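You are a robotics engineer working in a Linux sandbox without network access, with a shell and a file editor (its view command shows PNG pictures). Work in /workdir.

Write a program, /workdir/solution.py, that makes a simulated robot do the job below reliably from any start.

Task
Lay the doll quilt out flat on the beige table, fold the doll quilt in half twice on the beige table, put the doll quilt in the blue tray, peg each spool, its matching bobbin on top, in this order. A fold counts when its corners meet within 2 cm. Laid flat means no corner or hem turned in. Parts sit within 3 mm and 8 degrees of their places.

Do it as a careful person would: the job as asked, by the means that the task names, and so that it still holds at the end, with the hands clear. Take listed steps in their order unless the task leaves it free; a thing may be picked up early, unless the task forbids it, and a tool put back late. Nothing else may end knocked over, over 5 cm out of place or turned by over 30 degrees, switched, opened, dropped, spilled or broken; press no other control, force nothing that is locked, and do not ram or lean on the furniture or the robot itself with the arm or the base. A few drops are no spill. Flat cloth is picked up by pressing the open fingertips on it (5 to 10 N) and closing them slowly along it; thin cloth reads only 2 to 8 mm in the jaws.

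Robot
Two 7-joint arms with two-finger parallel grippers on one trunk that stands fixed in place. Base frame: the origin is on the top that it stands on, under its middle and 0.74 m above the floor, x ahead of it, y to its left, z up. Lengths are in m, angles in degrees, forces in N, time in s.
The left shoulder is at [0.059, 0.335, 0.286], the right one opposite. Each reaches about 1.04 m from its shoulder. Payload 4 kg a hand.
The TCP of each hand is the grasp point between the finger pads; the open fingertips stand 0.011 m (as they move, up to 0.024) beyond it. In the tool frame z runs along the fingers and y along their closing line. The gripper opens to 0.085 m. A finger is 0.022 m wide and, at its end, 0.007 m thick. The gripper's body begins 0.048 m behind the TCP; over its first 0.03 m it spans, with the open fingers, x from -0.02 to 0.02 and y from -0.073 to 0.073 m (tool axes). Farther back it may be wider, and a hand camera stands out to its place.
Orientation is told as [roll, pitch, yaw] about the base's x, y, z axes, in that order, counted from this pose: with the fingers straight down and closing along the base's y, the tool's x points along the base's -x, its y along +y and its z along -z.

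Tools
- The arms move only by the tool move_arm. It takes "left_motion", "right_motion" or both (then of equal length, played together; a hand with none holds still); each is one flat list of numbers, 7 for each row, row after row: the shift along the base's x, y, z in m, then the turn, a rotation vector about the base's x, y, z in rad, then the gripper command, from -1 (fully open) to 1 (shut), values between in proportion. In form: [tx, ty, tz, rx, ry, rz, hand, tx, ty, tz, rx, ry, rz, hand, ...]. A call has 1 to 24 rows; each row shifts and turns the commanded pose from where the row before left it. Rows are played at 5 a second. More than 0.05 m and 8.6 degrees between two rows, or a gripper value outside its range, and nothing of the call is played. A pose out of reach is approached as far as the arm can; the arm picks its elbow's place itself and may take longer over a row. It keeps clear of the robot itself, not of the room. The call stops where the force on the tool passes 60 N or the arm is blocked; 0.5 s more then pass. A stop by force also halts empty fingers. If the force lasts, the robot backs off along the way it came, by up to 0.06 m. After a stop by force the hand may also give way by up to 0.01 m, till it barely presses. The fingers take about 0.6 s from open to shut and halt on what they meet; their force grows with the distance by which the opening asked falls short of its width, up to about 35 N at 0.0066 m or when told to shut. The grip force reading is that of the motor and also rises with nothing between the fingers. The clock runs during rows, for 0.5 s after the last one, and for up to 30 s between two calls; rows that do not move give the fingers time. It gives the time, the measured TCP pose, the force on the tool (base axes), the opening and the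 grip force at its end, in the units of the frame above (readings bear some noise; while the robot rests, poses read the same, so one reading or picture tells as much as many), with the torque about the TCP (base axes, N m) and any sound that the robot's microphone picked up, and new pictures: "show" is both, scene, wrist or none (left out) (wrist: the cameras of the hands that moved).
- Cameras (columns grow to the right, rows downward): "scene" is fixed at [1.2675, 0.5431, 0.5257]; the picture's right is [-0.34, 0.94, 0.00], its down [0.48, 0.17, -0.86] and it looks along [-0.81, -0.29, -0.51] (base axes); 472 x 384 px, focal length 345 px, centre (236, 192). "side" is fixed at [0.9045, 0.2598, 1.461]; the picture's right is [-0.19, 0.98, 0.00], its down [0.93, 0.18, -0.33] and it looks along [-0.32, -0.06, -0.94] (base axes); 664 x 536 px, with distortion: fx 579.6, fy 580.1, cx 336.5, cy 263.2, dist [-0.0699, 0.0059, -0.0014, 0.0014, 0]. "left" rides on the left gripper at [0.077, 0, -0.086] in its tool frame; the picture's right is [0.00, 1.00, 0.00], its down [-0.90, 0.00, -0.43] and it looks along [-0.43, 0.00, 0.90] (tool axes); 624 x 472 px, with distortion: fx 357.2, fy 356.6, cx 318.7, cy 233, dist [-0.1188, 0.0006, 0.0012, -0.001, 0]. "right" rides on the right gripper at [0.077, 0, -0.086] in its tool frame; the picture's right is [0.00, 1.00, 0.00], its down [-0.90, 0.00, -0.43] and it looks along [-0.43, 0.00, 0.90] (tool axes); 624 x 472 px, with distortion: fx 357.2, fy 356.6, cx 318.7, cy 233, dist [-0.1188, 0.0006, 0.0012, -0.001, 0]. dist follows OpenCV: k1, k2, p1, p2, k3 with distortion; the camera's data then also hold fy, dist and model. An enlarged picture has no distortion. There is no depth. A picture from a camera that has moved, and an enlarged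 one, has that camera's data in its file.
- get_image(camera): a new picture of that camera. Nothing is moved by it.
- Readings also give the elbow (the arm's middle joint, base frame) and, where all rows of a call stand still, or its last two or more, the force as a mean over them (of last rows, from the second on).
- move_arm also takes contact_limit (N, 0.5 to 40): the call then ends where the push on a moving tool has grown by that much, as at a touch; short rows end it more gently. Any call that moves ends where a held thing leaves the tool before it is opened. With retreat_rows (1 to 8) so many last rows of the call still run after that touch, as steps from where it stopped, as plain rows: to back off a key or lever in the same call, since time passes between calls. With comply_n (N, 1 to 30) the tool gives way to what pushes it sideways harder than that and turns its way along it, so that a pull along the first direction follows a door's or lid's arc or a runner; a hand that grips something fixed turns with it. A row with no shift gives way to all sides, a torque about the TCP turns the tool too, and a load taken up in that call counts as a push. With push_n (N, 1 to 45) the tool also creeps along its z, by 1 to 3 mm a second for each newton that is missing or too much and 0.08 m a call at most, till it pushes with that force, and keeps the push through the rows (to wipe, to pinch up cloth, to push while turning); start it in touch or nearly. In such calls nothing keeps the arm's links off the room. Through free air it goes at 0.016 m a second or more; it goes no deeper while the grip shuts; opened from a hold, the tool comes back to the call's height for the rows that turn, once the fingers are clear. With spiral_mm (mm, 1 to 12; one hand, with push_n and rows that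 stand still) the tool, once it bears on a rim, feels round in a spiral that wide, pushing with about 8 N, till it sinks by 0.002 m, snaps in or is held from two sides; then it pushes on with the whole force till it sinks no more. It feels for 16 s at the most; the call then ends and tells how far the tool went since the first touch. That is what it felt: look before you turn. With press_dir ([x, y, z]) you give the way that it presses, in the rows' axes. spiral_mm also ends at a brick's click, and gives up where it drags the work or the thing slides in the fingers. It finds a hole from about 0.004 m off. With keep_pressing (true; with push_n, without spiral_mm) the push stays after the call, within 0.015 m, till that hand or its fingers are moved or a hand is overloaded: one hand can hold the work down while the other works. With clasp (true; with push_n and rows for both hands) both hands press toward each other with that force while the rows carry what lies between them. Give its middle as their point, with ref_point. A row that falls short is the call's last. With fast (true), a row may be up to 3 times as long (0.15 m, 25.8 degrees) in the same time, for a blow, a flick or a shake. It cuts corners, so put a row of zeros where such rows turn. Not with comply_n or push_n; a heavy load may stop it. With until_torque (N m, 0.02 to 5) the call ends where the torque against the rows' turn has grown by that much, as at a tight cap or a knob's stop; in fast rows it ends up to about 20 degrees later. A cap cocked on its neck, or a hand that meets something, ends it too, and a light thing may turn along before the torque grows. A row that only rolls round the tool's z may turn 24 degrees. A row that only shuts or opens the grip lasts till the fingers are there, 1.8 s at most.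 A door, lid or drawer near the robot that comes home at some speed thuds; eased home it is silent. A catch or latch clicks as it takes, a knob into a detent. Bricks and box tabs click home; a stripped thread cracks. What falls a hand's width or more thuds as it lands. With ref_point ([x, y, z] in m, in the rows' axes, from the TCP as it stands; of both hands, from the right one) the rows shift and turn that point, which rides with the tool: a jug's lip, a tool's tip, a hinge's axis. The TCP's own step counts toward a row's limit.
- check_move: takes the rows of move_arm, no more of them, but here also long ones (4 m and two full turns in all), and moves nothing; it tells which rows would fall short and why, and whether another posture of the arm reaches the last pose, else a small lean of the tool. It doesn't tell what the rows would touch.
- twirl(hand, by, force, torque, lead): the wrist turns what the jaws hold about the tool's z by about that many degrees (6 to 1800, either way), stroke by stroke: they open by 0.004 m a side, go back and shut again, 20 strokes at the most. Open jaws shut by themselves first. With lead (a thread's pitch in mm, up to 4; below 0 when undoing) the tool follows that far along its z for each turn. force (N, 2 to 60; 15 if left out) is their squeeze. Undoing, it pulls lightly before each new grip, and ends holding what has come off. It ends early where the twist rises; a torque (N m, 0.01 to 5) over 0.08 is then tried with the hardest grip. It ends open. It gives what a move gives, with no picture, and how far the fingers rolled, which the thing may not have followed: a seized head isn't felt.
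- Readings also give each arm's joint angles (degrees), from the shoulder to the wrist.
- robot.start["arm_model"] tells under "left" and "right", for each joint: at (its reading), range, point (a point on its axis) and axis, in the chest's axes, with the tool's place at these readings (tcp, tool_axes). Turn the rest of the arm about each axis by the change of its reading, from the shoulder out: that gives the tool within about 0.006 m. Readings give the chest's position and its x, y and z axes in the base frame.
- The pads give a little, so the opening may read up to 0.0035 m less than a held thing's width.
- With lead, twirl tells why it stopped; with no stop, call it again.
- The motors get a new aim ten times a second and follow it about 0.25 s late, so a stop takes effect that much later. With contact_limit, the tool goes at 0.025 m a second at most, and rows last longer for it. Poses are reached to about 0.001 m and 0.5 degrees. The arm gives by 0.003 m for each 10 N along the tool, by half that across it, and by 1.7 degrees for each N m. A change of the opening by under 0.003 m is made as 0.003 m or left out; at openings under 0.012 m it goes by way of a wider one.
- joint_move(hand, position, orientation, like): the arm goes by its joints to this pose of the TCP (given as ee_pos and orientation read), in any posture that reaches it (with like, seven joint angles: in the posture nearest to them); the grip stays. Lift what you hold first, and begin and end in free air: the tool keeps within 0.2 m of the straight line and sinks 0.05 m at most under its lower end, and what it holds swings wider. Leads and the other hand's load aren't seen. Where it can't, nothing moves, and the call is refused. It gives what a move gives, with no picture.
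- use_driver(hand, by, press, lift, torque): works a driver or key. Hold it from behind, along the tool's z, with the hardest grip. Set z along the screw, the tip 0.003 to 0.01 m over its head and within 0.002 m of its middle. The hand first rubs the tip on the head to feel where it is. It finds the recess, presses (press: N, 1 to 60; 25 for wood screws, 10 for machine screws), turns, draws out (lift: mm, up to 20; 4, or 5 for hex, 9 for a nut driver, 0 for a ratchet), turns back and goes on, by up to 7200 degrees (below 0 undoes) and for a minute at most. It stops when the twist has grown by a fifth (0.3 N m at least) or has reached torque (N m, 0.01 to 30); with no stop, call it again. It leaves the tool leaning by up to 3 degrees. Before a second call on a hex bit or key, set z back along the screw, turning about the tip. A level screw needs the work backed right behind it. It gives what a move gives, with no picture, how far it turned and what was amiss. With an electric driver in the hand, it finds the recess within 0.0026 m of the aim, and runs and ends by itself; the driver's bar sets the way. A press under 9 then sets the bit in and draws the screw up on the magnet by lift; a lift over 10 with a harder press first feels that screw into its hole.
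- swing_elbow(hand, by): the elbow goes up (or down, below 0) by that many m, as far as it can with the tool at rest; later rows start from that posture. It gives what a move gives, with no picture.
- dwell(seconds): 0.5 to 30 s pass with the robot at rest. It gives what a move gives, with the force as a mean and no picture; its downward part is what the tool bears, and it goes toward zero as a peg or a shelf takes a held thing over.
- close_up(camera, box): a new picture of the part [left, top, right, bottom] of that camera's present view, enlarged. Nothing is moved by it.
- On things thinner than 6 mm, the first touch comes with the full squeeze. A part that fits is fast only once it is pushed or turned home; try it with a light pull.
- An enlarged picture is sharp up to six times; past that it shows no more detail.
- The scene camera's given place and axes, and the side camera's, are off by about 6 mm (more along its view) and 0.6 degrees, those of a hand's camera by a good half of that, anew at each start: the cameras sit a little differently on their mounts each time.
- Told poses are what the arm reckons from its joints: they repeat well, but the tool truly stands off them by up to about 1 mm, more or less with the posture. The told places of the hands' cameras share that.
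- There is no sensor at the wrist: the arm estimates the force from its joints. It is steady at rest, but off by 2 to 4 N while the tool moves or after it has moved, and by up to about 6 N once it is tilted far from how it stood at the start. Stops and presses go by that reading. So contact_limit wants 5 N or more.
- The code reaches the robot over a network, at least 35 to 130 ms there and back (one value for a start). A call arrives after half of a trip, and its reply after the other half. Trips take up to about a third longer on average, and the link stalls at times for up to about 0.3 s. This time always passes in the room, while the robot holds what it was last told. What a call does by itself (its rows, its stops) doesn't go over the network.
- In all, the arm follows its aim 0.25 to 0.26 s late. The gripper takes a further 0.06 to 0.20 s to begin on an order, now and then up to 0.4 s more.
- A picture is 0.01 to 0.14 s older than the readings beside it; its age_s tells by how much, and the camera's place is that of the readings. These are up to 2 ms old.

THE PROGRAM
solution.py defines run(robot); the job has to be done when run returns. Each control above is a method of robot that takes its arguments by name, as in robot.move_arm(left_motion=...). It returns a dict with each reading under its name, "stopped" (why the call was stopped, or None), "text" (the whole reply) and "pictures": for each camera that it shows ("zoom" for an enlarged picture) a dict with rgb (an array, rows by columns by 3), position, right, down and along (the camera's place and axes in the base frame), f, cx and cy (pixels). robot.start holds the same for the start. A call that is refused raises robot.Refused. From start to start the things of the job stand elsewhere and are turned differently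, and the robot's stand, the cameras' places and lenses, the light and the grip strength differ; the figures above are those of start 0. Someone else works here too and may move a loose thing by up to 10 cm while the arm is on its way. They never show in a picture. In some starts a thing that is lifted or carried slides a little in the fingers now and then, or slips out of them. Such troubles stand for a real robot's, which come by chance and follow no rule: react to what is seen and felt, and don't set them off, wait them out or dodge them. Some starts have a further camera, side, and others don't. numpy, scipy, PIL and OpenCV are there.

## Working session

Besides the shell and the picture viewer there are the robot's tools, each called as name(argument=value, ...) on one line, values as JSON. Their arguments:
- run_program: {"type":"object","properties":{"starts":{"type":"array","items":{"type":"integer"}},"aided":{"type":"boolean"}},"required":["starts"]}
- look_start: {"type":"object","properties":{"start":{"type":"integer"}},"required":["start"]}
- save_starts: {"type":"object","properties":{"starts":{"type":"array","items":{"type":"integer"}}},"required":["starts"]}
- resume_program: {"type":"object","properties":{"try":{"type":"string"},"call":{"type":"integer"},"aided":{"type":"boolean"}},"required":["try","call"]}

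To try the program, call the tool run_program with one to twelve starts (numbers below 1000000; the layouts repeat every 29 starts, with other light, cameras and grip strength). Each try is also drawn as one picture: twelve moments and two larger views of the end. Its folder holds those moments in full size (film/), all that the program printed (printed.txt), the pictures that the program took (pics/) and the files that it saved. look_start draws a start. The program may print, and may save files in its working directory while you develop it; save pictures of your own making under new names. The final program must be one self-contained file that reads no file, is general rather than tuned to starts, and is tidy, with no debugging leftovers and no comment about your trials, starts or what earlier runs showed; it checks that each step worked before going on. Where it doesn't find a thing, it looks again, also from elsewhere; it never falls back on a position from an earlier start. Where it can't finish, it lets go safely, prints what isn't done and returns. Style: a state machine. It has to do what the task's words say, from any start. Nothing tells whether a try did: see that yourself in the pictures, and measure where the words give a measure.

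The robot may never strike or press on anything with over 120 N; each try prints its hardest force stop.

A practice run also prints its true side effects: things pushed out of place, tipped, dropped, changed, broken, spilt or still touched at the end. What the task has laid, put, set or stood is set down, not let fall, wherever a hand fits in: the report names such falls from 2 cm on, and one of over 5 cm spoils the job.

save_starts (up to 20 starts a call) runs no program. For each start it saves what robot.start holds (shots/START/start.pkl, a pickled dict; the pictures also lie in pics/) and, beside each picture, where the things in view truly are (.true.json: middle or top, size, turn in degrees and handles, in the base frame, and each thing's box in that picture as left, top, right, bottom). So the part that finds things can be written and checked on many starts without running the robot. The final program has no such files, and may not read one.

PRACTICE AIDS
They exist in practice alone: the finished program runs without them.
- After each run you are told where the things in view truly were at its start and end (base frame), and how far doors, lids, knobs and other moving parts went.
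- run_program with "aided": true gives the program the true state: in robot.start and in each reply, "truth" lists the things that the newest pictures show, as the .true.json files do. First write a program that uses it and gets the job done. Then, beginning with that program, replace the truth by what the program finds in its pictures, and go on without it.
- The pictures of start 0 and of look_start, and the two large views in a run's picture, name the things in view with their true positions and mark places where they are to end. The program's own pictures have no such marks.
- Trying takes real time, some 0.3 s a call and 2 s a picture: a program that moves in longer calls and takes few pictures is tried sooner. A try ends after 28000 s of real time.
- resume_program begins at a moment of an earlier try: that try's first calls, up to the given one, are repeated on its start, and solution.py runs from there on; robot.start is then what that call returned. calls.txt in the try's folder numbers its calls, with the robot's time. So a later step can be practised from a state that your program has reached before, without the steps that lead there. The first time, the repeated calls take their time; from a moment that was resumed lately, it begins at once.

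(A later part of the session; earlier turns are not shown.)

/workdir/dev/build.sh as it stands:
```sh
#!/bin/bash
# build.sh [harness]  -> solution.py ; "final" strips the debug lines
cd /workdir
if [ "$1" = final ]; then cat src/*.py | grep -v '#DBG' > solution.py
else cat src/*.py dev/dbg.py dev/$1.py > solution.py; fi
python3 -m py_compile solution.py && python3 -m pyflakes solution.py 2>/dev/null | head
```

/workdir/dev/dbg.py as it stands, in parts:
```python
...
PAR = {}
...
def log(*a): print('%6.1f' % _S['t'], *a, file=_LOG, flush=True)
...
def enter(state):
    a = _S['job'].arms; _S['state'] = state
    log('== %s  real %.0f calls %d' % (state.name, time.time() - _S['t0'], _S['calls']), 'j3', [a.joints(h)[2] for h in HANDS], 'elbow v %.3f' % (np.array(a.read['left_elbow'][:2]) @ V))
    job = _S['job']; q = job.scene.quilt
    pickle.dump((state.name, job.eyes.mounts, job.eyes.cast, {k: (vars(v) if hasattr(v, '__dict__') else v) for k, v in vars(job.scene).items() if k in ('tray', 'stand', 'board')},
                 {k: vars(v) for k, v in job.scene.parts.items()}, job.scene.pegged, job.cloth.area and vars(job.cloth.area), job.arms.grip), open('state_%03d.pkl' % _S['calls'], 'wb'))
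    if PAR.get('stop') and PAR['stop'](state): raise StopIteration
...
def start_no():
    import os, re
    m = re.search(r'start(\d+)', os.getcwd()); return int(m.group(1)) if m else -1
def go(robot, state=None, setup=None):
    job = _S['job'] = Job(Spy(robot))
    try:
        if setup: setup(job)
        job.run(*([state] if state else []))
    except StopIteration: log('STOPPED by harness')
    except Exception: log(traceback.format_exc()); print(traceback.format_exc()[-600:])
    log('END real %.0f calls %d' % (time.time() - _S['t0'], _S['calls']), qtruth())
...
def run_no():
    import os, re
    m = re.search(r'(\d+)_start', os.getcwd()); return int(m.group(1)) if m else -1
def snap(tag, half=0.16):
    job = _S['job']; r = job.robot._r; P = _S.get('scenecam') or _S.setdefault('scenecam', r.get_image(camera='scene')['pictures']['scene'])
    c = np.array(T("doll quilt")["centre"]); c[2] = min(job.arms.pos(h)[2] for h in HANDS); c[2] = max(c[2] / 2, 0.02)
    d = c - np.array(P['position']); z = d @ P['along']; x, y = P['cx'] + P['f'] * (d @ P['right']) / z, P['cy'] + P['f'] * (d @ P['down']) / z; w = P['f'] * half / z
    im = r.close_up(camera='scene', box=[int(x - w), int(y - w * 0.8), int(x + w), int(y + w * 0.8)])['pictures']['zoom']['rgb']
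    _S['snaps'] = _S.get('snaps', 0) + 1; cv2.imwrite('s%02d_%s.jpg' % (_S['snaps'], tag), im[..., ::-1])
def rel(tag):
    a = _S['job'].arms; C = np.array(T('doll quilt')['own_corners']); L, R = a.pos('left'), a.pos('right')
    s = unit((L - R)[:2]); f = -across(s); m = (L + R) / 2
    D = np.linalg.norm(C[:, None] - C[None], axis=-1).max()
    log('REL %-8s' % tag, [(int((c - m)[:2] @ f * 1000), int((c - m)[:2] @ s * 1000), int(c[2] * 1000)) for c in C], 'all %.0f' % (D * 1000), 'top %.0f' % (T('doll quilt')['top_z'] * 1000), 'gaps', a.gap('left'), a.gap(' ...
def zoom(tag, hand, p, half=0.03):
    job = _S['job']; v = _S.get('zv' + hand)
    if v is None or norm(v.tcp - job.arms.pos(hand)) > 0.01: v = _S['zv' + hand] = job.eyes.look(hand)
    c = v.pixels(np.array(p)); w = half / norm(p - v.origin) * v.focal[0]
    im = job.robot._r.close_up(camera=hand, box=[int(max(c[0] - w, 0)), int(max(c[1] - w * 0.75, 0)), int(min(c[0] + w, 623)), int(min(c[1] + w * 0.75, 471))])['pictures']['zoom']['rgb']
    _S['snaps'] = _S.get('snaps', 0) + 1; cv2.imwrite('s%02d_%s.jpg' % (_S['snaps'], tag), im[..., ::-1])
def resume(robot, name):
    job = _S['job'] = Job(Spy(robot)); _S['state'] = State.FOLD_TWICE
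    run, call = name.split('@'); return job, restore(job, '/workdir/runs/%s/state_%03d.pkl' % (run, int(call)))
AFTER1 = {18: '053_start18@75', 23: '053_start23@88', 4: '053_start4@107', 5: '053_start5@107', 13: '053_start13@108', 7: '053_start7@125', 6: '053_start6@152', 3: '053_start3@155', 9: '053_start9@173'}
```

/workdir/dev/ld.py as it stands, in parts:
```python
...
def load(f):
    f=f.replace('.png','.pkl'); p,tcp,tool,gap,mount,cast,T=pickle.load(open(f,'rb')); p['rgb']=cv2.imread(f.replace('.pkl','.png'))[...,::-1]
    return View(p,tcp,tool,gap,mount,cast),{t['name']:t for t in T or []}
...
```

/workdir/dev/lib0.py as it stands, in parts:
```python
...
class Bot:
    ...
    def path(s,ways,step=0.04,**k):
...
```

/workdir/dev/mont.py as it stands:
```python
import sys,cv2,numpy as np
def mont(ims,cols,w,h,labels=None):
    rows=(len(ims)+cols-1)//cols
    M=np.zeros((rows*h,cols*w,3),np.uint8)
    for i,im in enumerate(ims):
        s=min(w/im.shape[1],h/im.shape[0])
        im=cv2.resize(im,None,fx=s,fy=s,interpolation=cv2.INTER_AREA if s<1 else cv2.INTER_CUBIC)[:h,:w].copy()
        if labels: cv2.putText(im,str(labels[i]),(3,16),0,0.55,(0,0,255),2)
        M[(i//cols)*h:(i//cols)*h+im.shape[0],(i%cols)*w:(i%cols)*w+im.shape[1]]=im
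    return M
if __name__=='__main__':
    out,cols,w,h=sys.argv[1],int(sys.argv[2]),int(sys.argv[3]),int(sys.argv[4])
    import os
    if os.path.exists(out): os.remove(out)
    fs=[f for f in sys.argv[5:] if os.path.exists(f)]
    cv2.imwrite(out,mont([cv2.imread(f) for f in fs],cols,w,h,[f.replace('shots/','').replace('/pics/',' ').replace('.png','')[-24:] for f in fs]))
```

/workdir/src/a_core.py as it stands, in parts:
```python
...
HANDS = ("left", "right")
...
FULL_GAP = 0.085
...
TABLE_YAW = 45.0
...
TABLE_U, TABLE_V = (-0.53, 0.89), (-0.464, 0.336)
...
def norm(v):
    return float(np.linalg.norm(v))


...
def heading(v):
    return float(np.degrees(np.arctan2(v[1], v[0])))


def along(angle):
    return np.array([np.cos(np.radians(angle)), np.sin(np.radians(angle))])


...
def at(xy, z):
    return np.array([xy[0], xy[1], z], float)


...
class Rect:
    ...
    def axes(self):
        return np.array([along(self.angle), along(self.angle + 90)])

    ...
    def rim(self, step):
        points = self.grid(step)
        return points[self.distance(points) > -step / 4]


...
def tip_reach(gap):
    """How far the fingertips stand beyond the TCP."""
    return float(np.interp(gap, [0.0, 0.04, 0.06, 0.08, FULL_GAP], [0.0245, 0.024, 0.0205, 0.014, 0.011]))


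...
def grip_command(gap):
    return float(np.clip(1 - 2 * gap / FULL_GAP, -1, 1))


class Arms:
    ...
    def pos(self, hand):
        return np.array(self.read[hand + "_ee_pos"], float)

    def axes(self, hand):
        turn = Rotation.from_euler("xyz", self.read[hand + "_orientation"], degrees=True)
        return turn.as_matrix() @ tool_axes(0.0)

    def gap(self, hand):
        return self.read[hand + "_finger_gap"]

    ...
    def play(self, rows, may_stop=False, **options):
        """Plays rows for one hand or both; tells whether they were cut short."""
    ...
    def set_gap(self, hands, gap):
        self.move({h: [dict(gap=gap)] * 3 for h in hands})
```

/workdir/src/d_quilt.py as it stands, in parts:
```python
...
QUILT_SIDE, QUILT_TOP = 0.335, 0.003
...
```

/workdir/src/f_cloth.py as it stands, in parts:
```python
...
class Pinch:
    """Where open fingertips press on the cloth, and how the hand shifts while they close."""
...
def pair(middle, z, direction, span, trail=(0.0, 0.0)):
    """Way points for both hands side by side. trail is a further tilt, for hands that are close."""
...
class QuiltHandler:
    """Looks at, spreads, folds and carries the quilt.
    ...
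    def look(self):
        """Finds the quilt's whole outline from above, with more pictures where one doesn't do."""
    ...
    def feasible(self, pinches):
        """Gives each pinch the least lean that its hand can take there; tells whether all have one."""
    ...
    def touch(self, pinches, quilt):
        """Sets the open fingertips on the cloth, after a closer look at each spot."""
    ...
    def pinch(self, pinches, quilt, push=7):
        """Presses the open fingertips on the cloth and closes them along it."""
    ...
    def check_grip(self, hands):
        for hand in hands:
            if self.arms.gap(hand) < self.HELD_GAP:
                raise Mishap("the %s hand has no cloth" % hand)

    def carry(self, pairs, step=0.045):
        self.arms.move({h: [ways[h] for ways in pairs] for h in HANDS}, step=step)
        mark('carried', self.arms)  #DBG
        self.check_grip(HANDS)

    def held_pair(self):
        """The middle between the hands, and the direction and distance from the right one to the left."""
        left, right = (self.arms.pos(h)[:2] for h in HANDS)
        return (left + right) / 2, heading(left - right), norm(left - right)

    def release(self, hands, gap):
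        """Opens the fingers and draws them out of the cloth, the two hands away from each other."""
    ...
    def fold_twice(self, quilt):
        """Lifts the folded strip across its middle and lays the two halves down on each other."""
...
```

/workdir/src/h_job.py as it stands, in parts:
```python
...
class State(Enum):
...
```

```bash
cd /workdir; for r in 057 058; do grep -E "REL|Error|Mishap" runs/${r}_start23/log.txt | cut -c1-200; done; python3 dev/mont.py /tmp/m.png 3 520 390 runs/057_start23/s*.jpg runs/057_start23/q*.jpg runs/058_start23/s*.jpg 
```

```text
 189.4 REL touch    [(-165, -73, 4), (168, -78, 1), (169, -74, 1), (-166, -73, 1)] all 336 top 12 gaps 0.0853 0.0853
 191.7 REL g0.14    [(-158, -72, 4), (163, -78, 1), (163, -75, 1), (-162, -71, 1)] all 326 top 16 gaps 0.0707 0.0724
 193.7 REL g0.40    [(-147, -74, 4), (153, -78, 1), (154, -75, 1), (-151, -73, 1)] all 305 top 28 gaps 0.0507 0.0507
 195.8 REL g0.70    [(-134, -74, 3), (140, -79, 1), (140, -77, 1), (-141, -73, 1)] all 283 top 32 gaps 0.0252 0.0252
 197.2 REL g0.85    [(-126, -74, 4), (132, -73, 1), (133, -71, 1), (-139, -68, 2)] all 273 top 34 gaps 0.0119 0.0122
 202.9 REL g1.00    [(-127, -74, 4), (131, -72, 1), (132, -70, 1), (-139, -69, 2)] all 272 top 35 gaps 0.0031 0.0044
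 204.5 REL carried  [(-13, -72, 50), (10, -72, 47), (2, -74, 45), (-5, -52, 31)] all 31 top 213 gaps 0.0031 0.0027
 207.2 REL carried  [(-40, -78, 67), (-23, -73, 56), (-38, -79, 59), (-37, -52, 44)] all 34 top 218 gaps 0.0031 0.0027
 210.1 REL carried  [(-144, -72, 4), (-122, -69, 1), (-137, -70, 2), (-145, -41, 2)] all 37 top 36 gaps 0.0037 0.0027
 211.8 REL open     [(-146, -72, 4), (-122, -69, 1), (-137, -70, 2), (-145, -41, 2)] all 37 top 35 gaps 0.0357 0.0354
 215.4 REL released [(-144, -72, 4), (-121, -70, 1), (-136, -71, 2), (-144, -41, 2)] all 37 top 30 gaps 0.0357 0.0347
 188.8 REL touch    [(-163, -76, 4), (169, -76, 1), (169, -72, 1), (-165, -75, 1)] all 336 top 13 gaps 0.0853 0.0853
 190.5 REL g0.14    [(-159, -76, 4), (164, -78, 1), (164, -74, 1), (-161, -74, 1)] all 326 top 16 gaps 0.0728 0.0721
 192.8 REL g0.40    [(-147, -75, 4), (152, -78, 1), (153, -74, 1), (-150, -75, 1)] all 304 top 29 gaps 0.05 0.05
 195.0 REL g0.70    [(-135, -73, 4), (141, -77, 1), (142, -73, 1), (-138, -73, 1)] all 281 top 31 gaps 0.0248 0.0255
 196.9 REL g0.85    [(-128, -75, 3), (136, -77, 1), (137, -74, 1), (-134, -72, 1)] all 272 top 32 gaps 0.0133 0.0143
 202.6 REL g1.00    [(-98, -94, 3), (132, -78, 1), (134, -74, 1), (-126, -82, 2)] all 261 top 36 gaps 0.0044 0.0031
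 204.2 REL carried  [(-15, -93, 74), (9, -63, 48), (-3, -64, 47), (-8, -82, 44)] all 47 top 214 gaps 0.0027 0.0031
 206.8 REL carried  [(-31, -97, 89), (-17, -69, 55), (-29, -71, 57), (-34, -82, 55)] all 47 top 217 gaps 0.0027 0.0031
 209.9 REL carried  [(-125, -95, 13), (-130, -60, 1), (-149, -70, 6), (-149, -78, 10)] all 37 top 40 gaps 0.0027 0.0031
 211.6 REL open     [(-126, -95, 12), (-130, -60, 1), (-148, -70, 7), (-150, -79, 12)] all 37 top 32 gaps 0.0347 0.0354
 213.5 REL released [(-123, -114, 13), (-132, -80, 1), (-148, -92, 6), (-147, -101, 11)] all 37 top 31 gaps 0.0347 0.0354
    raise Mishap("the %s hand falls short" % hand)
<run_path>.Mishap: the left hand falls short
```

View /tmp/m.png

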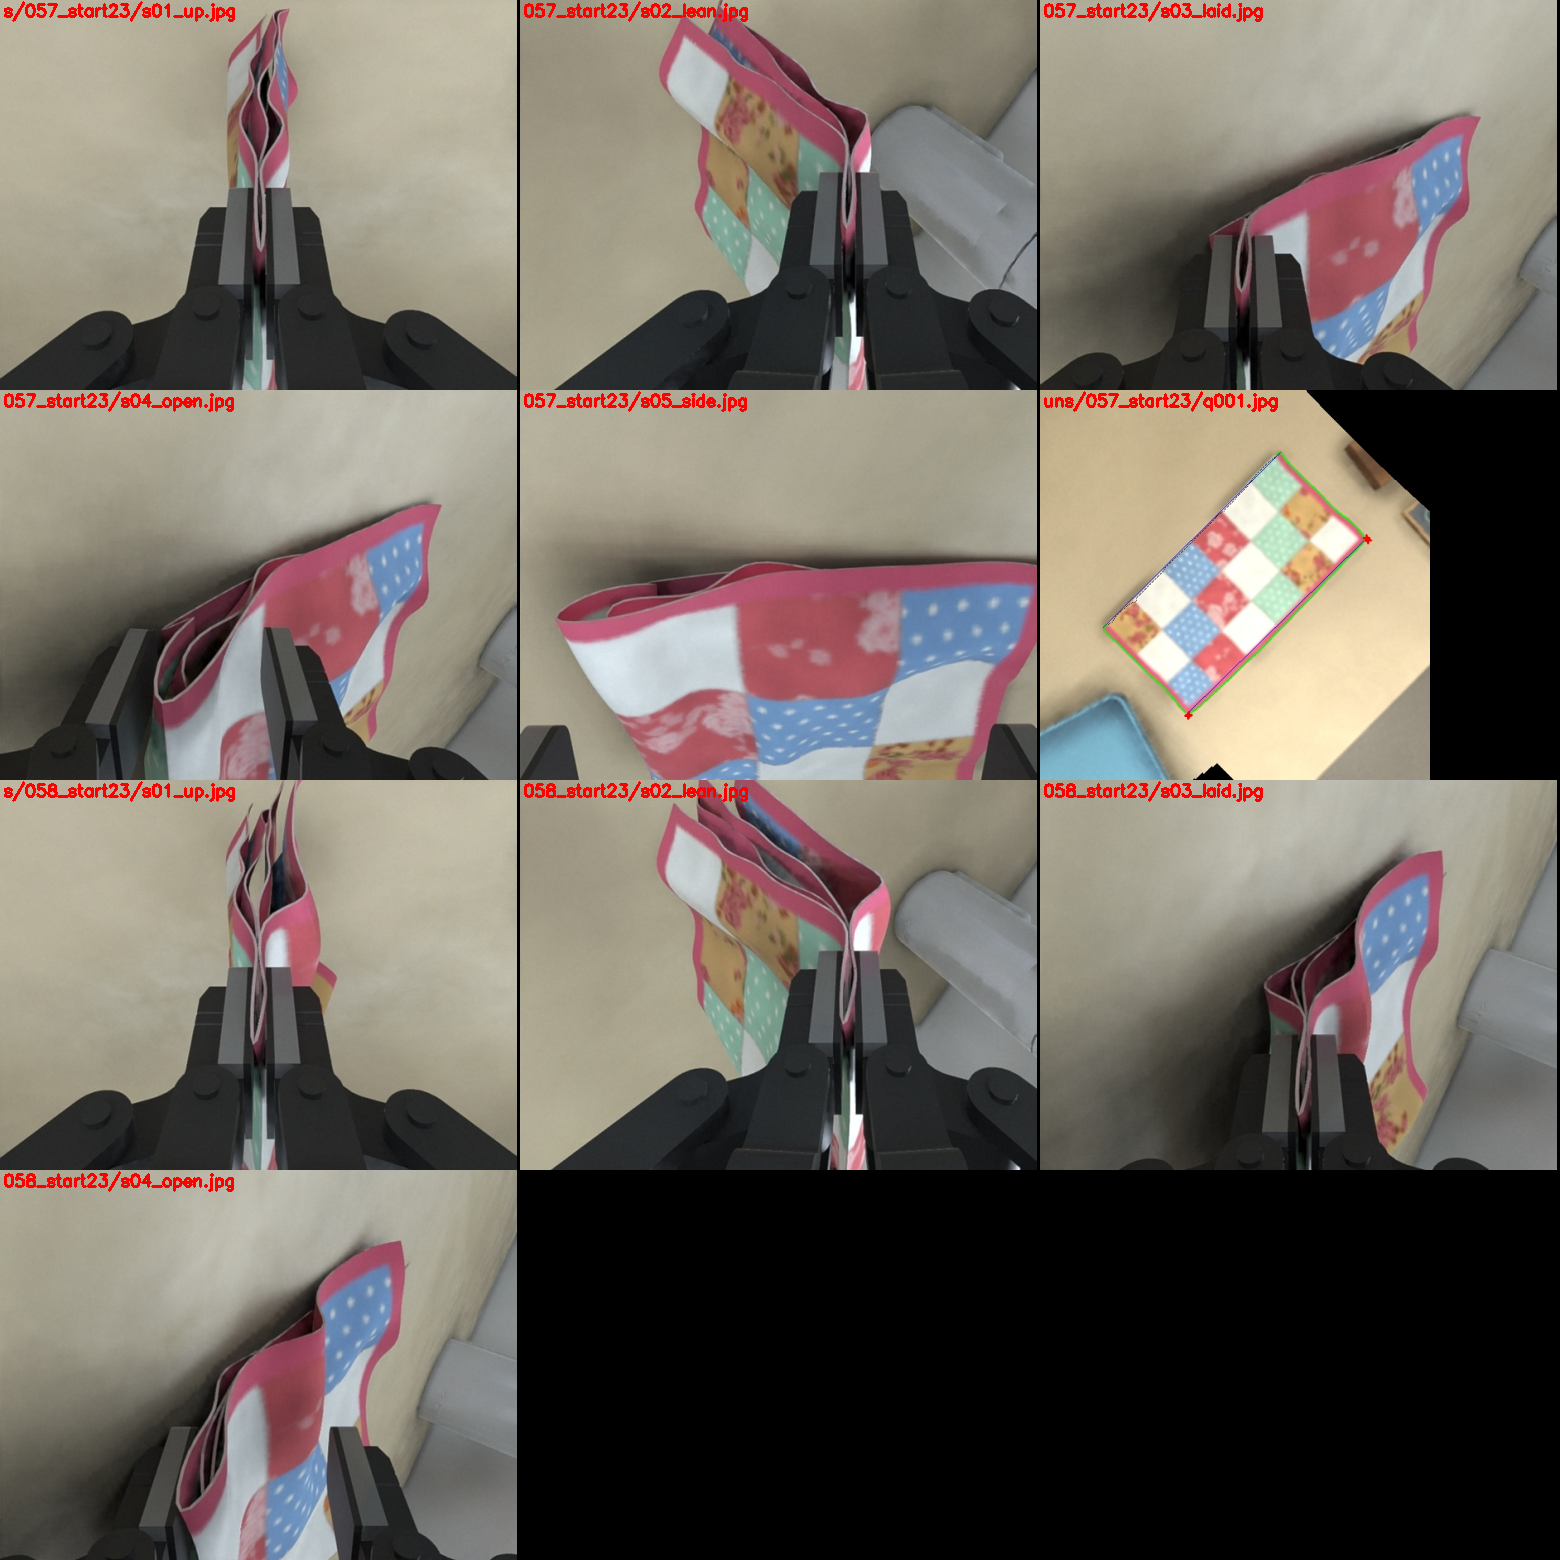

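```bash
cd /workdir; cat > dev/x7.py <<'E'

def gather(self, pinches, quilt, press, lead=0):
    arms = self.arms
    self.touch(pinches, quilt)
    w = pinches['right'].width
    for part in PAR.get('steps', ((0.080, 0.080, 0.073, 0.073), (0.064, 0.064, 0.051, 0.051), (0.038, 0.038, 0.025, 0.025))):
        arms.play({h: [[0, 0, 0, 0, 0, 0, grip_command(g)] for g in part] for h in HANDS}, push_n=press)
    rel('pressed'); zoom('g', 'right', at(pinches['right'].xy, 0.012), 0.07)
    up = PAR.get('up', 0.007)
    arms.play({h: [[0, 0, up / 2, 0, 0, 0, arms.grip[h]]] * 2 for h in HANDS}); rel('unloaded'); log([arms.pos(h)[2] for h in HANDS])
    arms.play({h: [[0, 0, PAR.get('up2', 0.001), 0, 0, 0, grip_command(g)] for g in (0.018, 0.018, 0.012, 0.012, 0, 0)] for h in HANDS}); rel('shut')
    zoom('g', 'right', at(pinches['right'].xy, 0.012), 0.07)
    self.check_grip(pinches)
QuiltHandler.gather = gather
def lay(self, goal, angle, path):
    arms = self.arms
    middle, direction, span = self.held_pair()
    span += PAR.get('st', 0.004)
    forward = along(angle - 90)
    ahead, high, lean = path[0]
    turns = [(t, direction + t * (angle - direction)) for t in (1 / 3, 2 / 3)]
    self.carry([pair(middle, 0.05, direction, span), pair(middle, high, direction, span)])
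    zoom('up', 'right', arms.pos('right') - [0, 0, 0.03], 0.07)
    self.carry([pair(middle + t * (goal + ahead * forward - middle), high, turned, span, -t * lean * along(turned - 90)) for t, turned in turns]
               + [pair(goal + ahead * forward, high, angle, span, -lean * forward)], step=0.04)
    for d, z, lean in path[1:]:
        self.carry([pair(goal + d * forward, z, angle, span, -lean * forward)], step=0.03)
    p = at(arms.pos('right')[:2] - 0.03 * forward - 0.015 * along(angle), 0.01)
    zoom('laid', 'right', p, 0.07)
    arms.set_gap(HANDS, 0.035); zoom('open', 'right', p, 0.07); rel('open')
    self.release(HANDS, 0.035)
    self.scene.quilt = None
QuiltHandler.lay_packet = lambda self, goal, angle, path: lay(self, goal, angle, PAR.get('path', path))
P1 = ((-0.14, 0.21, 35), (-0.09, 0.15, 35), (-0.04, 0.10, 35), (-0.01, 0.07, 35), (0.02, 0.055, 35), (0.04, 0.048, 35))
P2 = ((-0.14, 0.21, 20), (-0.09, 0.15, 35), (-0.04, 0.10, 45), (-0.01, 0.07, 50), (0.02, 0.055, 50), (0.04, 0.045, 50))
CFG = {59: dict(path=P1), 60: dict(path=P2, up=0.012)}
def run(robot):
    job, st = resume(robot, AFTER1[start_no()]); cloth = job.cloth
    PAR.update(o2=0.003, w2=0.085, push2=7); PAR.update(CFG[run_no()])
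    try:
        q = cloth.look(); cloth.fold_twice(q)
    except Exception: log(traceback.format_exc())
E
dev/build.sh x7
```

```text
(no output)
```

resume_program(try="053_start23", call=88, aided=true)

```text
start 23: the program ran to its end; ended at 213 s after 31 calls; force stops 0; side effects: none; picture: runs/059_start23/film.png
truly, at the start (base frame, m): doll quilt middle [0.528, 0.452, 0.019], its own corners [[0.562, 0.46, 0.001], [0.578, 0.383, 0.001], [0.394, 0.448, 0.001], [0.484, 0.609, 0.001]], 31% lying open; beige table top [0.172, 0.082, 0.0], turned 45.0 degrees; basket top [0.254, -0.142, 0.004], turned 28.0 degrees; peg stand middle [0.678, 0.351, 0.042], turned 36.0 degrees; teal quilting spool middle [0.473, 0.231, 0.022], turned -85.0 degrees; teal bobbin middle [0.759, 0.156, 0.01], turned 28.0 degrees; orange quilting spool middle [0.789, 0.306, 0.03], turned 41.0 degrees; orange bobbin middle [0.793, 0.238, 0.014], turned 41.0 degrees; blue tray middle [0.254, -0.142, 0.02], turned 28.0 degrees
truly, at the end (base frame, m): doll quilt middle [0.384, 0.178, 0.005], its own corners [[0.292, 0.11, 0.005], [0.322, 0.097, 0.001], [0.302, 0.101, 0.002], [0.278, 0.126, 0.002]], 28% lying open; beige table top [0.172, 0.082, 0.0], turned 45.0 degrees; basket top [0.254, -0.142, 0.004], turned 28.0 degrees; peg stand middle [0.678, 0.351, 0.042], turned 36.0 degrees; teal quilting spool middle [0.72, 0.249, 0.03], turned -79.0 degrees; teal bobbin middle [0.759, 0.156, 0.01], turned 28.0 degrees; orange quilting spool middle [0.789, 0.306, 0.03], turned 41.0 degrees; orange bobbin middle [0.793, 0.238, 0.014], turned 41.0 degrees; blue tray middle [0.254, -0.142, 0.02], turned 28.0 degrees; peg stand parts board middle [0.792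, 0.273, 0.004], turned 41.0 degrees
```

resume_program(try="053_start23", call=88, aided=true)

```text
start 23: the program ran to its end; ended at 214 s after 32 calls; force stops 0; side effects: none; picture: runs/060_start23/film.png
truly, at the start (base frame, m): doll quilt middle [0.528, 0.452, 0.019], its own corners [[0.562, 0.46, 0.001], [0.578, 0.383, 0.001], [0.394, 0.448, 0.001], [0.484, 0.609, 0.001]], 31% lying open; beige table top [0.172, 0.082, 0.0], turned 45.0 degrees; basket top [0.254, -0.142, 0.004], turned 28.0 degrees; peg stand middle [0.678, 0.351, 0.042], turned 36.0 degrees; teal quilting spool middle [0.473, 0.231, 0.022], turned -85.0 degrees; teal bobbin middle [0.759, 0.156, 0.01], turned 28.0 degrees; orange quilting spool middle [0.789, 0.306, 0.03], turned 41.0 degrees; orange bobbin middle [0.793, 0.238, 0.014], turned 41.0 degrees; blue tray middle [0.254, -0.142, 0.02], turned 28.0 degrees
truly, at the end (base frame, m): doll quilt middle [0.375, 0.172, 0.005], its own corners [[0.304, 0.093, 0.009], [0.31, 0.104, 0.001], [0.294, 0.107, 0.001], [0.298, 0.091, 0.003]], 27% lying open; beige table top [0.172, 0.082, 0.0], turned 45.0 degrees; basket top [0.254, -0.142, 0.004], turned 28.0 degrees; peg stand middle [0.678, 0.351, 0.042], turned 36.0 degrees; teal quilting spool middle [0.72, 0.249, 0.03], turned -79.0 degrees; teal bobbin middle [0.759, 0.156, 0.01], turned 28.0 degrees; orange quilting spool middle [0.789, 0.306, 0.03], turned 41.0 degrees; orange bobbin middle [0.793, 0.238, 0.014], turned 41.0 degrees; peg stand parts board middle [0.792, 0.273, 0.004], turned 41.0 degrees; blue tray middle [0.254, -0.142, 0.02], turned 28.0 degrees
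```

```bash
cd /workdir; for r in 059 060; do grep -E "REL|Error|Mishap| \[np" runs/${r}_start23/log.txt | cut -c1-200; done; python3 dev/mont.py /tmp/m.png 5 340 255 runs/059_start23/s*.jpg runs/060_start23/s*.jpg 
```

```text
 188.8 REL touch    [(-164, -75, 4), (169, -75, 1), (170, -72, 1), (-165, -76, 1)] all 336 top 12 gaps 0.0853 0.0853
 195.3 REL pressed  [(-136, -75, 3), (140, -78, 1), (141, -75, 1), (-142, -71, 2)] all 284 top 32 gaps 0.0252 0.0252
 196.3 REL unloaded [(-134, -77, 3), (139, -79, 1), (141, -75, 1), (-141, -74, 1)] all 282 top 33 gaps 0.0248 0.0248
 196.3 [np.float64(0.0299), np.float64(0.0284)]
 198.2 REL shut     [(-133, -72, 4), (131, -81, 1), (132, -78, 1), (-141, -67, 2)] all 275 top 43 gaps 0.0027 0.0037
 199.8 REL carried  [(-13, -71, 51), (19, -73, 55), (-7, -75, 55), (-5, -55, 32)] all 39 top 217 gaps 0.0027 0.0037
 202.3 REL carried  [(-44, -71, 62), (-13, -71, 56), (-30, -78, 58), (-39, -55, 39)] all 35 top 217 gaps 0.0027 0.0037
 203.4 REL carried  [(-30, -71, 3), (-4, -69, 1), (-26, -72, 2), (-38, -55, 1)] all 37 top 157 gaps 0.0027 0.0037
 204.6 REL carried  [(-75, -76, 7), (-32, -82, 1), (-64, -79, 1), (-88, -55, 2)] all 62 top 107 gaps 0.0027 0.0037
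 205.6 REL carried  [(-105, -76, 6), (-63, -82, 1), (-93, -78, 1), (-118, -54, 2)] all 62 top 76 gaps 0.0027 0.0037
 206.5 REL carried  [(-139, -74, 4), (-94, -81, 1), (-123, -78, 1), (-148, -53, 2)] all 61 top 62 gaps 0.0027 0.0037
 207.3 REL carried  [(-145, -72, 5), (-113, -83, 1), (-133, -80, 2), (-159, -58, 2)] all 53 top 55 gaps 0.0027 0.0037
 209.6 REL open     [(-145, -71, 5), (-113, -82, 1), (-133, -79, 2), (-159, -56, 2)] all 53 top 47 gaps 0.0347 0.0357
 213.1 REL released [(-145, -72, 5), (-114, -83, 1), (-134, -80, 2), (-160, -58, 2)] all 53 top 27 gaps 0.0347 0.0357
 190.1 REL touch    [(-164, -74, 4), (168, -75, 1), (169, -72, 1), (-166, -74, 1)] all 336 top 12 gaps 0.0853 0.0853
 196.4 REL pressed  [(-134, -73, 4), (139, -78, 1), (140, -75, 1), (-137, -73, 1)] all 278 top 32 gaps 0.0248 0.0248
 197.7 REL unloaded [(-134, -75, 4), (139, -78, 1), (140, -75, 1), (-136, -76, 1)] all 276 top 37 gaps 0.0245 0.0245
 197.7 [np.float64(0.0354), np.float64(0.0331)]
 200.2 REL shut     [(-132, -78, 4), (132, -72, 1), (134, -69, 1), (-132, -79, 1)] all 267 top 44 gaps 0.0041 0.0037
 202.7 REL carried  [(-17, -93, 53), (5, -70, 52), (1, -73, 47), (-3, -93, 50)] all 32 top 215 gaps 0.0041 0.0037
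 205.2 REL carried  [(-48, -90, 60), (-20, -71, 54), (-34, -71, 52), (-42, -92, 55)] all 34 top 215 gaps 0.0041 0.0037
 206.3 REL carried  [(-28, -80, 3), (-6, -72, 1), (-19, -72, 1), (-29, -78, 1)] all 23 top 154 gaps 0.0041 0.0037
 207.5 REL carried  [(-67, -77, 4), (-46, -74, 1), (-63, -74, 1), (-65, -78, 2)] all 21 top 104 gaps 0.0041 0.0037
 208.4 REL carried  [(-98, -77, 3), (-76, -75, 1), (-93, -75, 1), (-95, -77, 2)] all 22 top 73 gaps 0.0041 0.0037
 209.4 REL carried  [(-123, -91, 2), (-106, -75, 1), (-123, -75, 1), (-117, -87, 1)] all 23 top 58 gaps 0.0037 0.0037
 210.2 REL carried  [(-130, -88, 8), (-127, -76, 1), (-144, -74, 1), (-138, -90, 3)] all 21 top 48 gaps 0.0041 0.0037
 211.8 REL open     [(-131, -88, 9), (-127, -77, 1), (-143, -75, 1), (-138, -91, 3)] all 20 top 45 gaps 0.0347 0.0347
 214.3 REL released [(-155, -103, 9), (-151, -91, 1), (-167, -91, 1), (-160, -106, 3)] all 19 top 34 gaps 0.0347 0.0347
```

View /tmp/m.png

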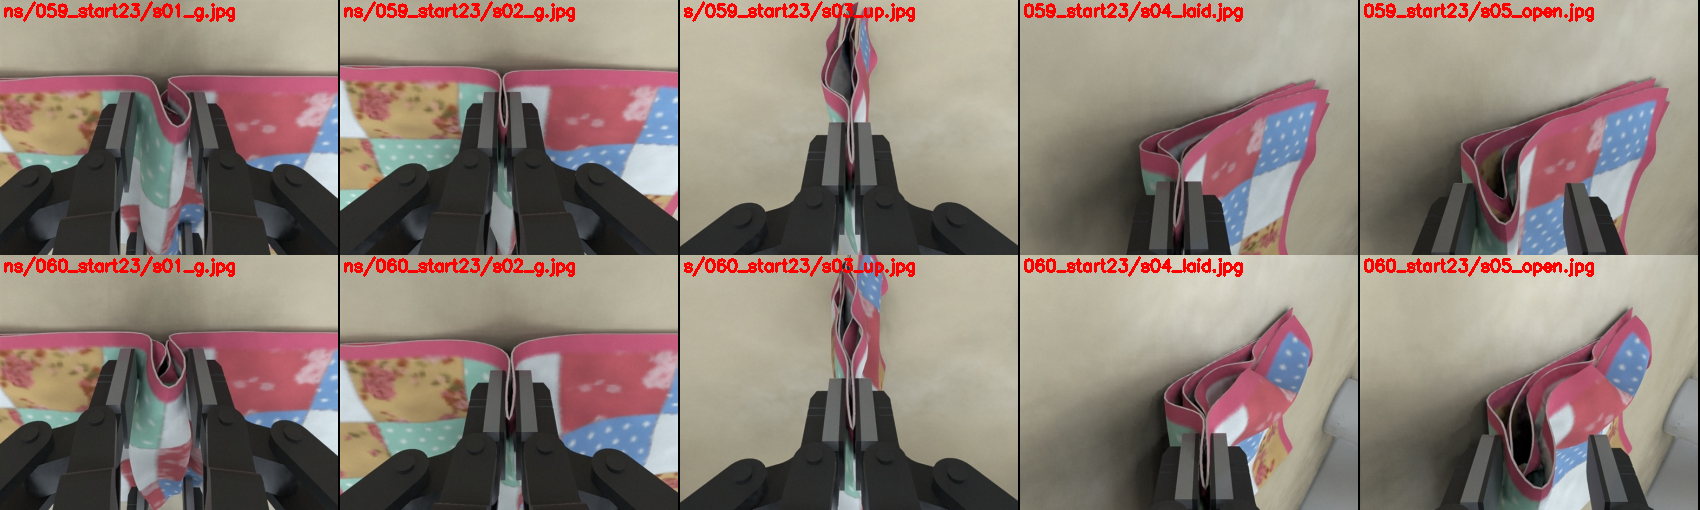

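```bash
cd /workdir; python3 - <<'E'
import json,glob,numpy as np
U=np.array([1,1])/2**.5;V=np.array([-1,1])/2**.5
seen=set()
for f in sorted(glob.glob('shots/*/pics/*scene.true.json'), key=lambda f:int(f.split('/')[1])):
    T=json.load(open(f)); T=T if isinstance(T,list) else T.get('things',T)
    out=[f.split('/')[1]]
    for t in T:
        if t['name'] in('beige table','blue tray','peg stand parts board'):
            c=np.array((t.get('centre') or t.get('top'))[:2]); out.append((t['name'][:9],round(c@U,3),round(c@V,3),t.get('yaw'),t.get('size')))
    print(*out)
E
sed -n 1,40p src/c_things.py
```

```text
0 ('beige tab', np.float64(0.18), np.float64(-0.064), 45.0, [1.42, 0.8]) ('blue tray', np.float64(0.066), np.float64(-0.302), 35.0, [0.245, 0.245, 0.04])
1 ('beige tab', np.float64(0.18), np.float64(-0.064), 45.0, [1.42, 0.8]) ('blue tray', np.float64(0.021), np.float64(-0.291), 35.0, [0.245, 0.245, 0.04])
2 ('beige tab', np.float64(0.18), np.float64(-0.064), 45.0, [1.42, 0.8]) ('blue tray', np.float64(0.051), np.float64(-0.283), 22.0, [0.245, 0.245, 0.04])
3 ('beige tab', np.float64(0.18), np.float64(-0.064), 45.0, [1.42, 0.8]) ('blue tray', np.float64(0.089), np.float64(-0.29), 47.0, [0.245, 0.245, 0.04])
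4 ('beige tab', np.float64(0.18), np.float64(-0.064), 45.0, [1.42, 0.8]) ('blue tray', np.float64(0.047), np.float64(-0.27), 43.0, [0.245, 0.245, 0.04])
5 ('beige tab', np.float64(0.18), np.float64(-0.064), 45.0, [1.42, 0.8]) ('blue tray', np.float64(0.079), np.float64(-0.301), 45.0, [0.245, 0.245, 0.04])
6 ('beige tab', np.float64(0.18), np.float64(-0.064), 45.0, [1.42, 0.8]) ('blue tray', np.float64(0.032), np.float64(-0.291), 59.0, [0.245, 0.245, 0.04])
7 ('beige tab', np.float64(0.18), np.float64(-0.064), 45.0, [1.42, 0.8]) ('blue tray', np.float64(0.093), np.float64(-0.243), 60.0, [0.245, 0.245, 0.04])
8 ('beige tab', np.float64(0.18), np.float64(-0.064), 45.0, [1.42, 0.8]) ('blue tray', np.float64(0.057), np.float64(-0.264), 41.0, [0.245, 0.245, 0.04])
9 ('beige tab', np.float64(0.18), np.float64(-0.064), 45.0, [1.42, 0.8]) ('blue tray', np.float64(0.057), np.float64(-0.242), 77.0, [0.245, 0.245, 0.04])
10 ('beige tab', np.float64(0.18), np.float64(-0.064), 45.0, [1.42, 0.8]) ('blue tray', np.float64(0.032), np.float64(-0.25), 40.0, [0.245, 0.245, 0.04])
11 ('beige tab', np.float64(0.18), np.float64(-0.064), 45.0, [1.42, 0.8]) ('blue tray', np.float64(0.076), np.float64(-0.26), 66.0, [0.245, 0.245, 0.04])
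12 ('beige tab', np.float64(0.18), np.float64(-0.064), 45.0, [1.42, 0.8]) ('blue tray', np.float64(0.064), np.float64(-0.234), 29.0, [0.245, 0.245, 0.04])
13 ('beige tab', np.float64(0.18), np.float64(-0.064), 45.0, [1.42, 0.8]) ('blue tray', np.float64(0.042), np.float64(-0.25), 24.0, [0.245, 0.245, 0.04])
14 ('beige tab', np.float64(0.18), np.float64(-0.064), 45.0, [1.42, 0.8]) ('blue tray', np.float64(0.022), np.float64(-0.275), 38.0, [0.245, 0.245, 0.04])
15 ('beige tab', np.float64(0.18), np.float64(-0.064), 45.0, [1.42, 0.8]) ('blue tray', np.float64(0.021), np.float64(-0.239), 44.0, [0.245, 0.245, 0.04])
16 ('beige tab', np.float64(0.18), np.float64(-0.064), 45.0, [1.42, 0.8]) ('blue tray', np.float64(0.021), np.float64(-0.286), 62.0, [0.245, 0.245, 0.04])
17 ('beige tab', np.float64(0.18), np.float64(-0.064), 45.0, [1.42, 0.8]) ('blue tray', np.float64(0.088), np.float64(-0.308), 55.0, [0.245, 0.245, 0.04])
18 ('beige tab', np.float64(0.18), np.float64(-0.064), 45.0, [1.42, 0.8]) ('blue tray', np.float64(0.031), np.float64(-0.303), 39.0, [0.245, 0.245, 0.04])
19 ('beige tab', np.float64(0.18), np.float64(-0.064), 45.0, [1.42, 0.8]) ('blue tray', np.float64(0.057), np.float64(-0.28), 69.0, [0.245, 0.245, 0.04])
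20 ('beige tab', np.float64(0.18), np.float64(-0.064), 45.0, [1.42, 0.8]) ('blue tray', np.float64(0.059), np.float64(-0.241), 48.0, [0.245, 0.245, 0.04])
21 ('beige tab', np.float64(0.18), np.float64(-0.064), 45.0, [1.42, 0.8]) ('blue tray', np.float64(0.091), np.float64(-0.3), 61.0, [0.245, 0.245, 0.04])
22 ('beige tab', np.float64(0.18), np.float64(-0.064), 45.0, [1.42, 0.8]) ('blue tray', np.float64(0.042), np.float64(-0.295), 26.0, [0.245, 0.245, 0.04])
23 ('beige tab', np.float64(0.18), np.float64(-0.064), 45.0, [1.42, 0.8]) ('blue tray', np.float64(0.079), np.float64(-0.28), 28.0, [0.245, 0.245, 0.04])
24 ('beige tab', np.float64(0.18), np.float64(-0.064), 45.0, [1.42, 0.8]) ('blue tray', np.float64(0.04), np.float64(-0.245), 57.0, [0.245, 0.245, 0.04])
25 ('beige tab', np.float64(0.18), np.float64(-0.064), 45.0, [1.42, 0.8]) ('blue tray', np.float64(0.065), np.float64(-0.24), 38.0, [0.245, 0.245, 0.04])
26 ('beige tab', np.float64(0.18), np.float64(-0.064), 45.0, [1.42, 0.8]) ('blue tray', np.float64(0.04), np.float64(-0.249), 48.0, [0.245, 0.245, 0.04])
27 ('beige tab', np.float64(0.18), np.float64(-0.064), 45.0, [1.42, 0.8]) ('blue tray', np.float64(0.085), np.float64(-0.288), 34.0, [0.245, 0.245, 0.04])
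28 ('beige tab', np.float64(0.18), np.float64(-0.064), 45.0, [1.42, 0.8]) ('blue tray', np.float64(0.024), np.float64(-0.287), 41.0, [0.245, 0.245, 0.04])
29 ('beige tab', np.float64(0.18), np.float64(-0.064), 45.0, [1.42, 0.8]) ('blue tray', np.float64(0.066), np.float64(-0.302), 35.0, [0.245, 0.245, 0.04])
30 ('beige tab', np.float64(0.18), np.float64(-0.064), 45.0, [1.42, 0.8]) ('blue tray', np.float64(0.021), np.float64(-0.291), 35.0, [0.245, 0.245, 0.04])
31 ('beige tab', np.float64(0.18), np.float64(-0.064), 45.0, [1.42, 0.8]) ('blue tray', np.float64(0.051), np.float64(-0.283), 22.0, [0.245, 0.245, 0.04])


# ---------------------------------------------------------------------------- rigid things

TRAY_SIZE, TRAY_RIM = (0.245, 0.245), 0.04
BOARD_SIZE, BOARD_TOP = (0.19, 0.11), 0.008
STAND_SIZE, STAND_TOP = (0.14, 0.07), 0.021
PEG_OFFSET, PEG_TOP, PEG_CHAMFER = 0.034, 0.083, 0.002
RADIUS = {"spool": 0.0139, "bobbin": 0.0099}
HEIGHT = {"spool": 0.044, "bobbin": 0.012}
SEAT = {"spool": STAND_TOP + HEIGHT["spool"], "bobbin": STAND_TOP + sum(HEIGHT.values())}
HOLE_RADIUS = 0.0034
HUE = {"teal": 178.0, "orange": 22.0}


@dataclass
class Part:
    """A spool or bobbin. top is the middle of its upper face, or of its ridge if it is askew."""
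    kind: str
    colour: str
    top: np.ndarray
    lies_along: float = None

    @property
    def upright(self):
        return self.lies_along is None

    def body(self):
        """Points on its surface."""
        ring = np.array([along(a) for a in range(0, 360, 30)]) * RADIUS[self.kind]
        if not self.upright and self.kind == "spool":
            ring = Rect(np.zeros(2), self.lies_along, (HEIGHT["spool"], 2 * RADIUS["spool"])).grid(0.007)
        return np.array([at(self.top[:2] + r, z) for r in ring for z in np.arange(self.top[2], 0, -0.006)])


def thread_masks(rgb):
    h, s, v = hsv(rgb)
    return {"teal": (abs(h - HUE["teal"]) < 17) & (s > 0.42) & (v > 0.15),
            "orange": (abs(h - HUE["orange"]) < 8) & (s > 0.68) & (v > 0.35)}
```

```bash
cd /workdir; cat > dev/y1.py <<'E'

EDGE_V = TABLE_V[0]
FLAT = {23: '053_start23@79', 18: '053_start18@66'}
def uv(u, v): return u * U + v * V
def ruv(tag):
    C = np.array(T('doll quilt')['own_corners']); D = np.linalg.norm(C[:, None] - C[None], axis=-1); a = _S['job'].arms
    log('RUV %-8s' % tag, [(int(round(c[:2] @ U * 1000)), int(round(c[:2] @ V * 1000)), int(c[2] * 1000)) for c in C], 'all %.0f' % (D.max() * 1000), 'top %.0f' % (T('doll quilt')['top_z'] * 1000),
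        'R', (a.pos('right')[:2] @ np.c_[U, V] * 1000).round().tolist(), round(a.pos('right')[2] * 1000), 'gap', a.gap('right'))
def mark(tag, arms): ruv(tag)
def lane(self):
    return float((self.scene.tray.rim(0.01) @ U).max()) + QUILT_SIDE / 4 + 0.025
def fold_once(self, quilt):
    corners = quilt.corners
    left, right = corners[[0, 1]].mean(0), corners[[2, 3]].mean(0)
    direction = heading(left - right); span = norm(left - right) - 0.033
    pinches = {h: Pinch(way['p'][:2], direction, 0.0, 0.05) for h, way in pair((left + right) / 2, 0, direction, span).items()}
    log(self.feasible(pinches), pinches)
    self.pinch(pinches, quilt)
    middle, direction, span = self.held_pair()
    centre, forward, angle = uv(lane(self) - 0.03, EDGE_V + QUILT_SIDE / 2 + 0.02), -U, TABLE_YAW + 90
    def pr(*a):
        w = pair(*a)
        for h in HANDS: w[h]['yaw'] = a[2]
        return w
    self.carry([pr(middle, 0.05, direction, span), pr(middle - 0.04 * forward, 0.2, direction, span)]
               + [pr(centre + d * forward, z, angle, span) for d, z in ((-0.14, 0.20), (-0.11, 0.15), (0.0, 0.05), (0.04, 0.035))], step=0.03)
    self.release(HANDS, 0.05)
def slide(self, quilt, behind, overhang):
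    arms, box = self.arms, quilt.box
    inward = box.axes[1]
    end = box.centre - inward * box.size[1] / 2
    spot = end + behind * inward
    self.touch({'right': Pinch(spot, box.angle + 90, 0.0, FULL_GAP)}, quilt)
    goal = uv(lane(self), EDGE_V - overhang)
    turn = TABLE_YAW - box.angle
    shift = goal + behind * V - spot
    n = int(norm(shift) / 0.012) + 2
    arms.play({'right': [[*shift / n, 0, 0, 0, np.radians(turn) / n, -1]] * n}, push_n=5); ruv('slid')
    arms.go('right', dict(p=at(arms.pos('right'), 0.1)))
    return goal
def jaw(tip, lean, gap, under=True):
    """Way point with the lower fingertip (or the middle between the tips) at tip."""
    f = at(np.sin(np.radians(lean)) * V, -np.cos(np.radians(lean))); n = at(np.cos(np.radians(lean)) * V, np.sin(np.radians(lean)))
    return dict(p=tip - tip_reach(gap) * f + np.sign(lean) * gap / 2 * n * under, yaw=TABLE_YAW + 180, tilt=lean * V, gap=gap)
def take(self, u):
    arms = self.arms; lean = PAR.get('lean', 45)
    tip = lambda dv, z: at(uv(u, EDGE_V + dv), z)
    arms.go('right', jaw(tip(-0.055, 0.04), lean, FULL_GAP), jaw(tip(-0.05, 0.0), lean, FULL_GAP), jaw(tip(-0.03, -0.035), lean, FULL_GAP), jaw(tip(-0.005, -0.035), lean, FULL_GAP))
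    ruv('under'); zoom('under', 'right', tip(-0.01, 0), 0.07)
    arms.go('right', jaw(tip(-0.005, 0.005), lean, FULL_GAP), jaw(tip(0.0, 0.012), lean, FULL_GAP), step=0.012)
    ruv('raised'); zoom('raised', 'right', tip(-0.01, 0.01), 0.07)
    arms.go('right', *[jaw(tip(0.002, 0.012), lean, g) for g in (0.07, 0.055, 0.04, 0.028, 0.016, 0.008, 0, 0)])
    ruv('shut'); zoom('shut', 'right', tip(-0.01, 0.01), 0.07)
    return tip(0.002, 0.012)
def turn_half(self, start, end, last):
    arms = self.arms; lean = PAR.get('lean', 45); mid = (start + end) / 2; R = norm(end - start) / 2
    for phis in ((20, 40, 60), (80, 100), (120, 140), (160, 180)):
        arms.go('right', *[jaw(mid + (start - mid) * np.cos(np.radians(a)) + at((0, 0), PAR.get('high', 0.9) * R * np.sin(np.radians(a))), np.clip(90 - a, -last, lean), 0.0) for a in phis], step=0.025)
        ruv('phi%d' % phis[-1]); snap('phi', 0.2)
    zoom('end', 'right', end - at(0.04 * V, 0), 0.1)
    arms.set_gap(['right'], 0.04); ruv('open')
    p = arms.pos('right'); arms.go('right', dict(p=p + at(0.04 * V, 0.01)), dict(p=p + at(0.05 * V, 0.06)), step=0.015); ruv('out'); snap('out', 0.2)
def run(robot):
    job, st = resume(robot, FLAT[start_no()]); cloth = job.cloth
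    try:
        q = cloth.look(); fold_once(cloth, q); job.scene.quilt = None; cloth.area = Rect(uv(lane(cloth), -0.27), TABLE_YAW, (0.3, 0.3))
        enter(State.FOLD_TWICE)
        q = cloth.look(); goal = slide(cloth, q, 0.07, 0.025)
        enter(State.FOLD_TWICE)
        start = take(cloth, goal @ U)
        turn_half(cloth, start, at(goal + (q.box.size[1] - 0.027) * V, 0.016), 35)
        q = cloth.look()
    except Exception: log(traceback.format_exc())
E
dev/build.sh y1
```

```text
(no output)
```

resume_program(try="053_start23", call=79, aided=true)

```text
start 23: the program ran to its end; ended at 199 s after 24 calls; force stops 0; side effects: none; picture: runs/061_start23/film.png
truly, at the start (base frame, m): doll quilt middle [0.528, 0.452, 0.019], its own corners [[0.562, 0.46, 0.001], [0.578, 0.383, 0.001], [0.394, 0.448, 0.001], [0.484, 0.609, 0.001]], 31% lying open; beige table top [0.172, 0.082, 0.0], turned 45.0 degrees; basket top [0.254, -0.142, 0.004], turned 28.0 degrees; peg stand middle [0.678, 0.351, 0.042], turned 36.0 degrees; teal quilting spool middle [0.473, 0.231, 0.022], turned -85.0 degrees; teal bobbin middle [0.759, 0.156, 0.01], turned 28.0 degrees; orange quilting spool middle [0.789, 0.306, 0.03], turned 41.0 degrees; orange bobbin middle [0.793, 0.238, 0.014], turned 41.0 degrees; blue tray middle [0.254, -0.142, 0.02], turned 28.0 degrees
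truly, at the end (base frame, m): doll quilt middle [0.47, 0.015, 0.003], its own corners [[0.638, -0.047, -0.006], [0.642, -0.047, -0.008], [0.413, 0.191, 0.006], [0.401, 0.183, 0.001]], 49% lying open; beige table top [0.172, 0.082, 0.0], turned 45.0 degrees; basket top [0.254, -0.142, 0.004], turned 28.0 degrees; peg stand middle [0.678, 0.351, 0.042], turned 36.0 degrees; teal quilting spool middle [0.72, 0.249, 0.03], turned -79.0 degrees; teal bobbin middle [0.759, 0.156, 0.01], turned 28.0 degrees; orange quilting spool middle [0.789, 0.306, 0.03], turned 41.0 degrees; orange bobbin middle [0.793, 0.238, 0.014], turned 41.0 degrees; blue tray middle [0.254, -0.142, 0.02], turned 28.0 degrees; peg stand parts board middle [0.792, 0.273, 0.004], turned 41.0 degrees
```

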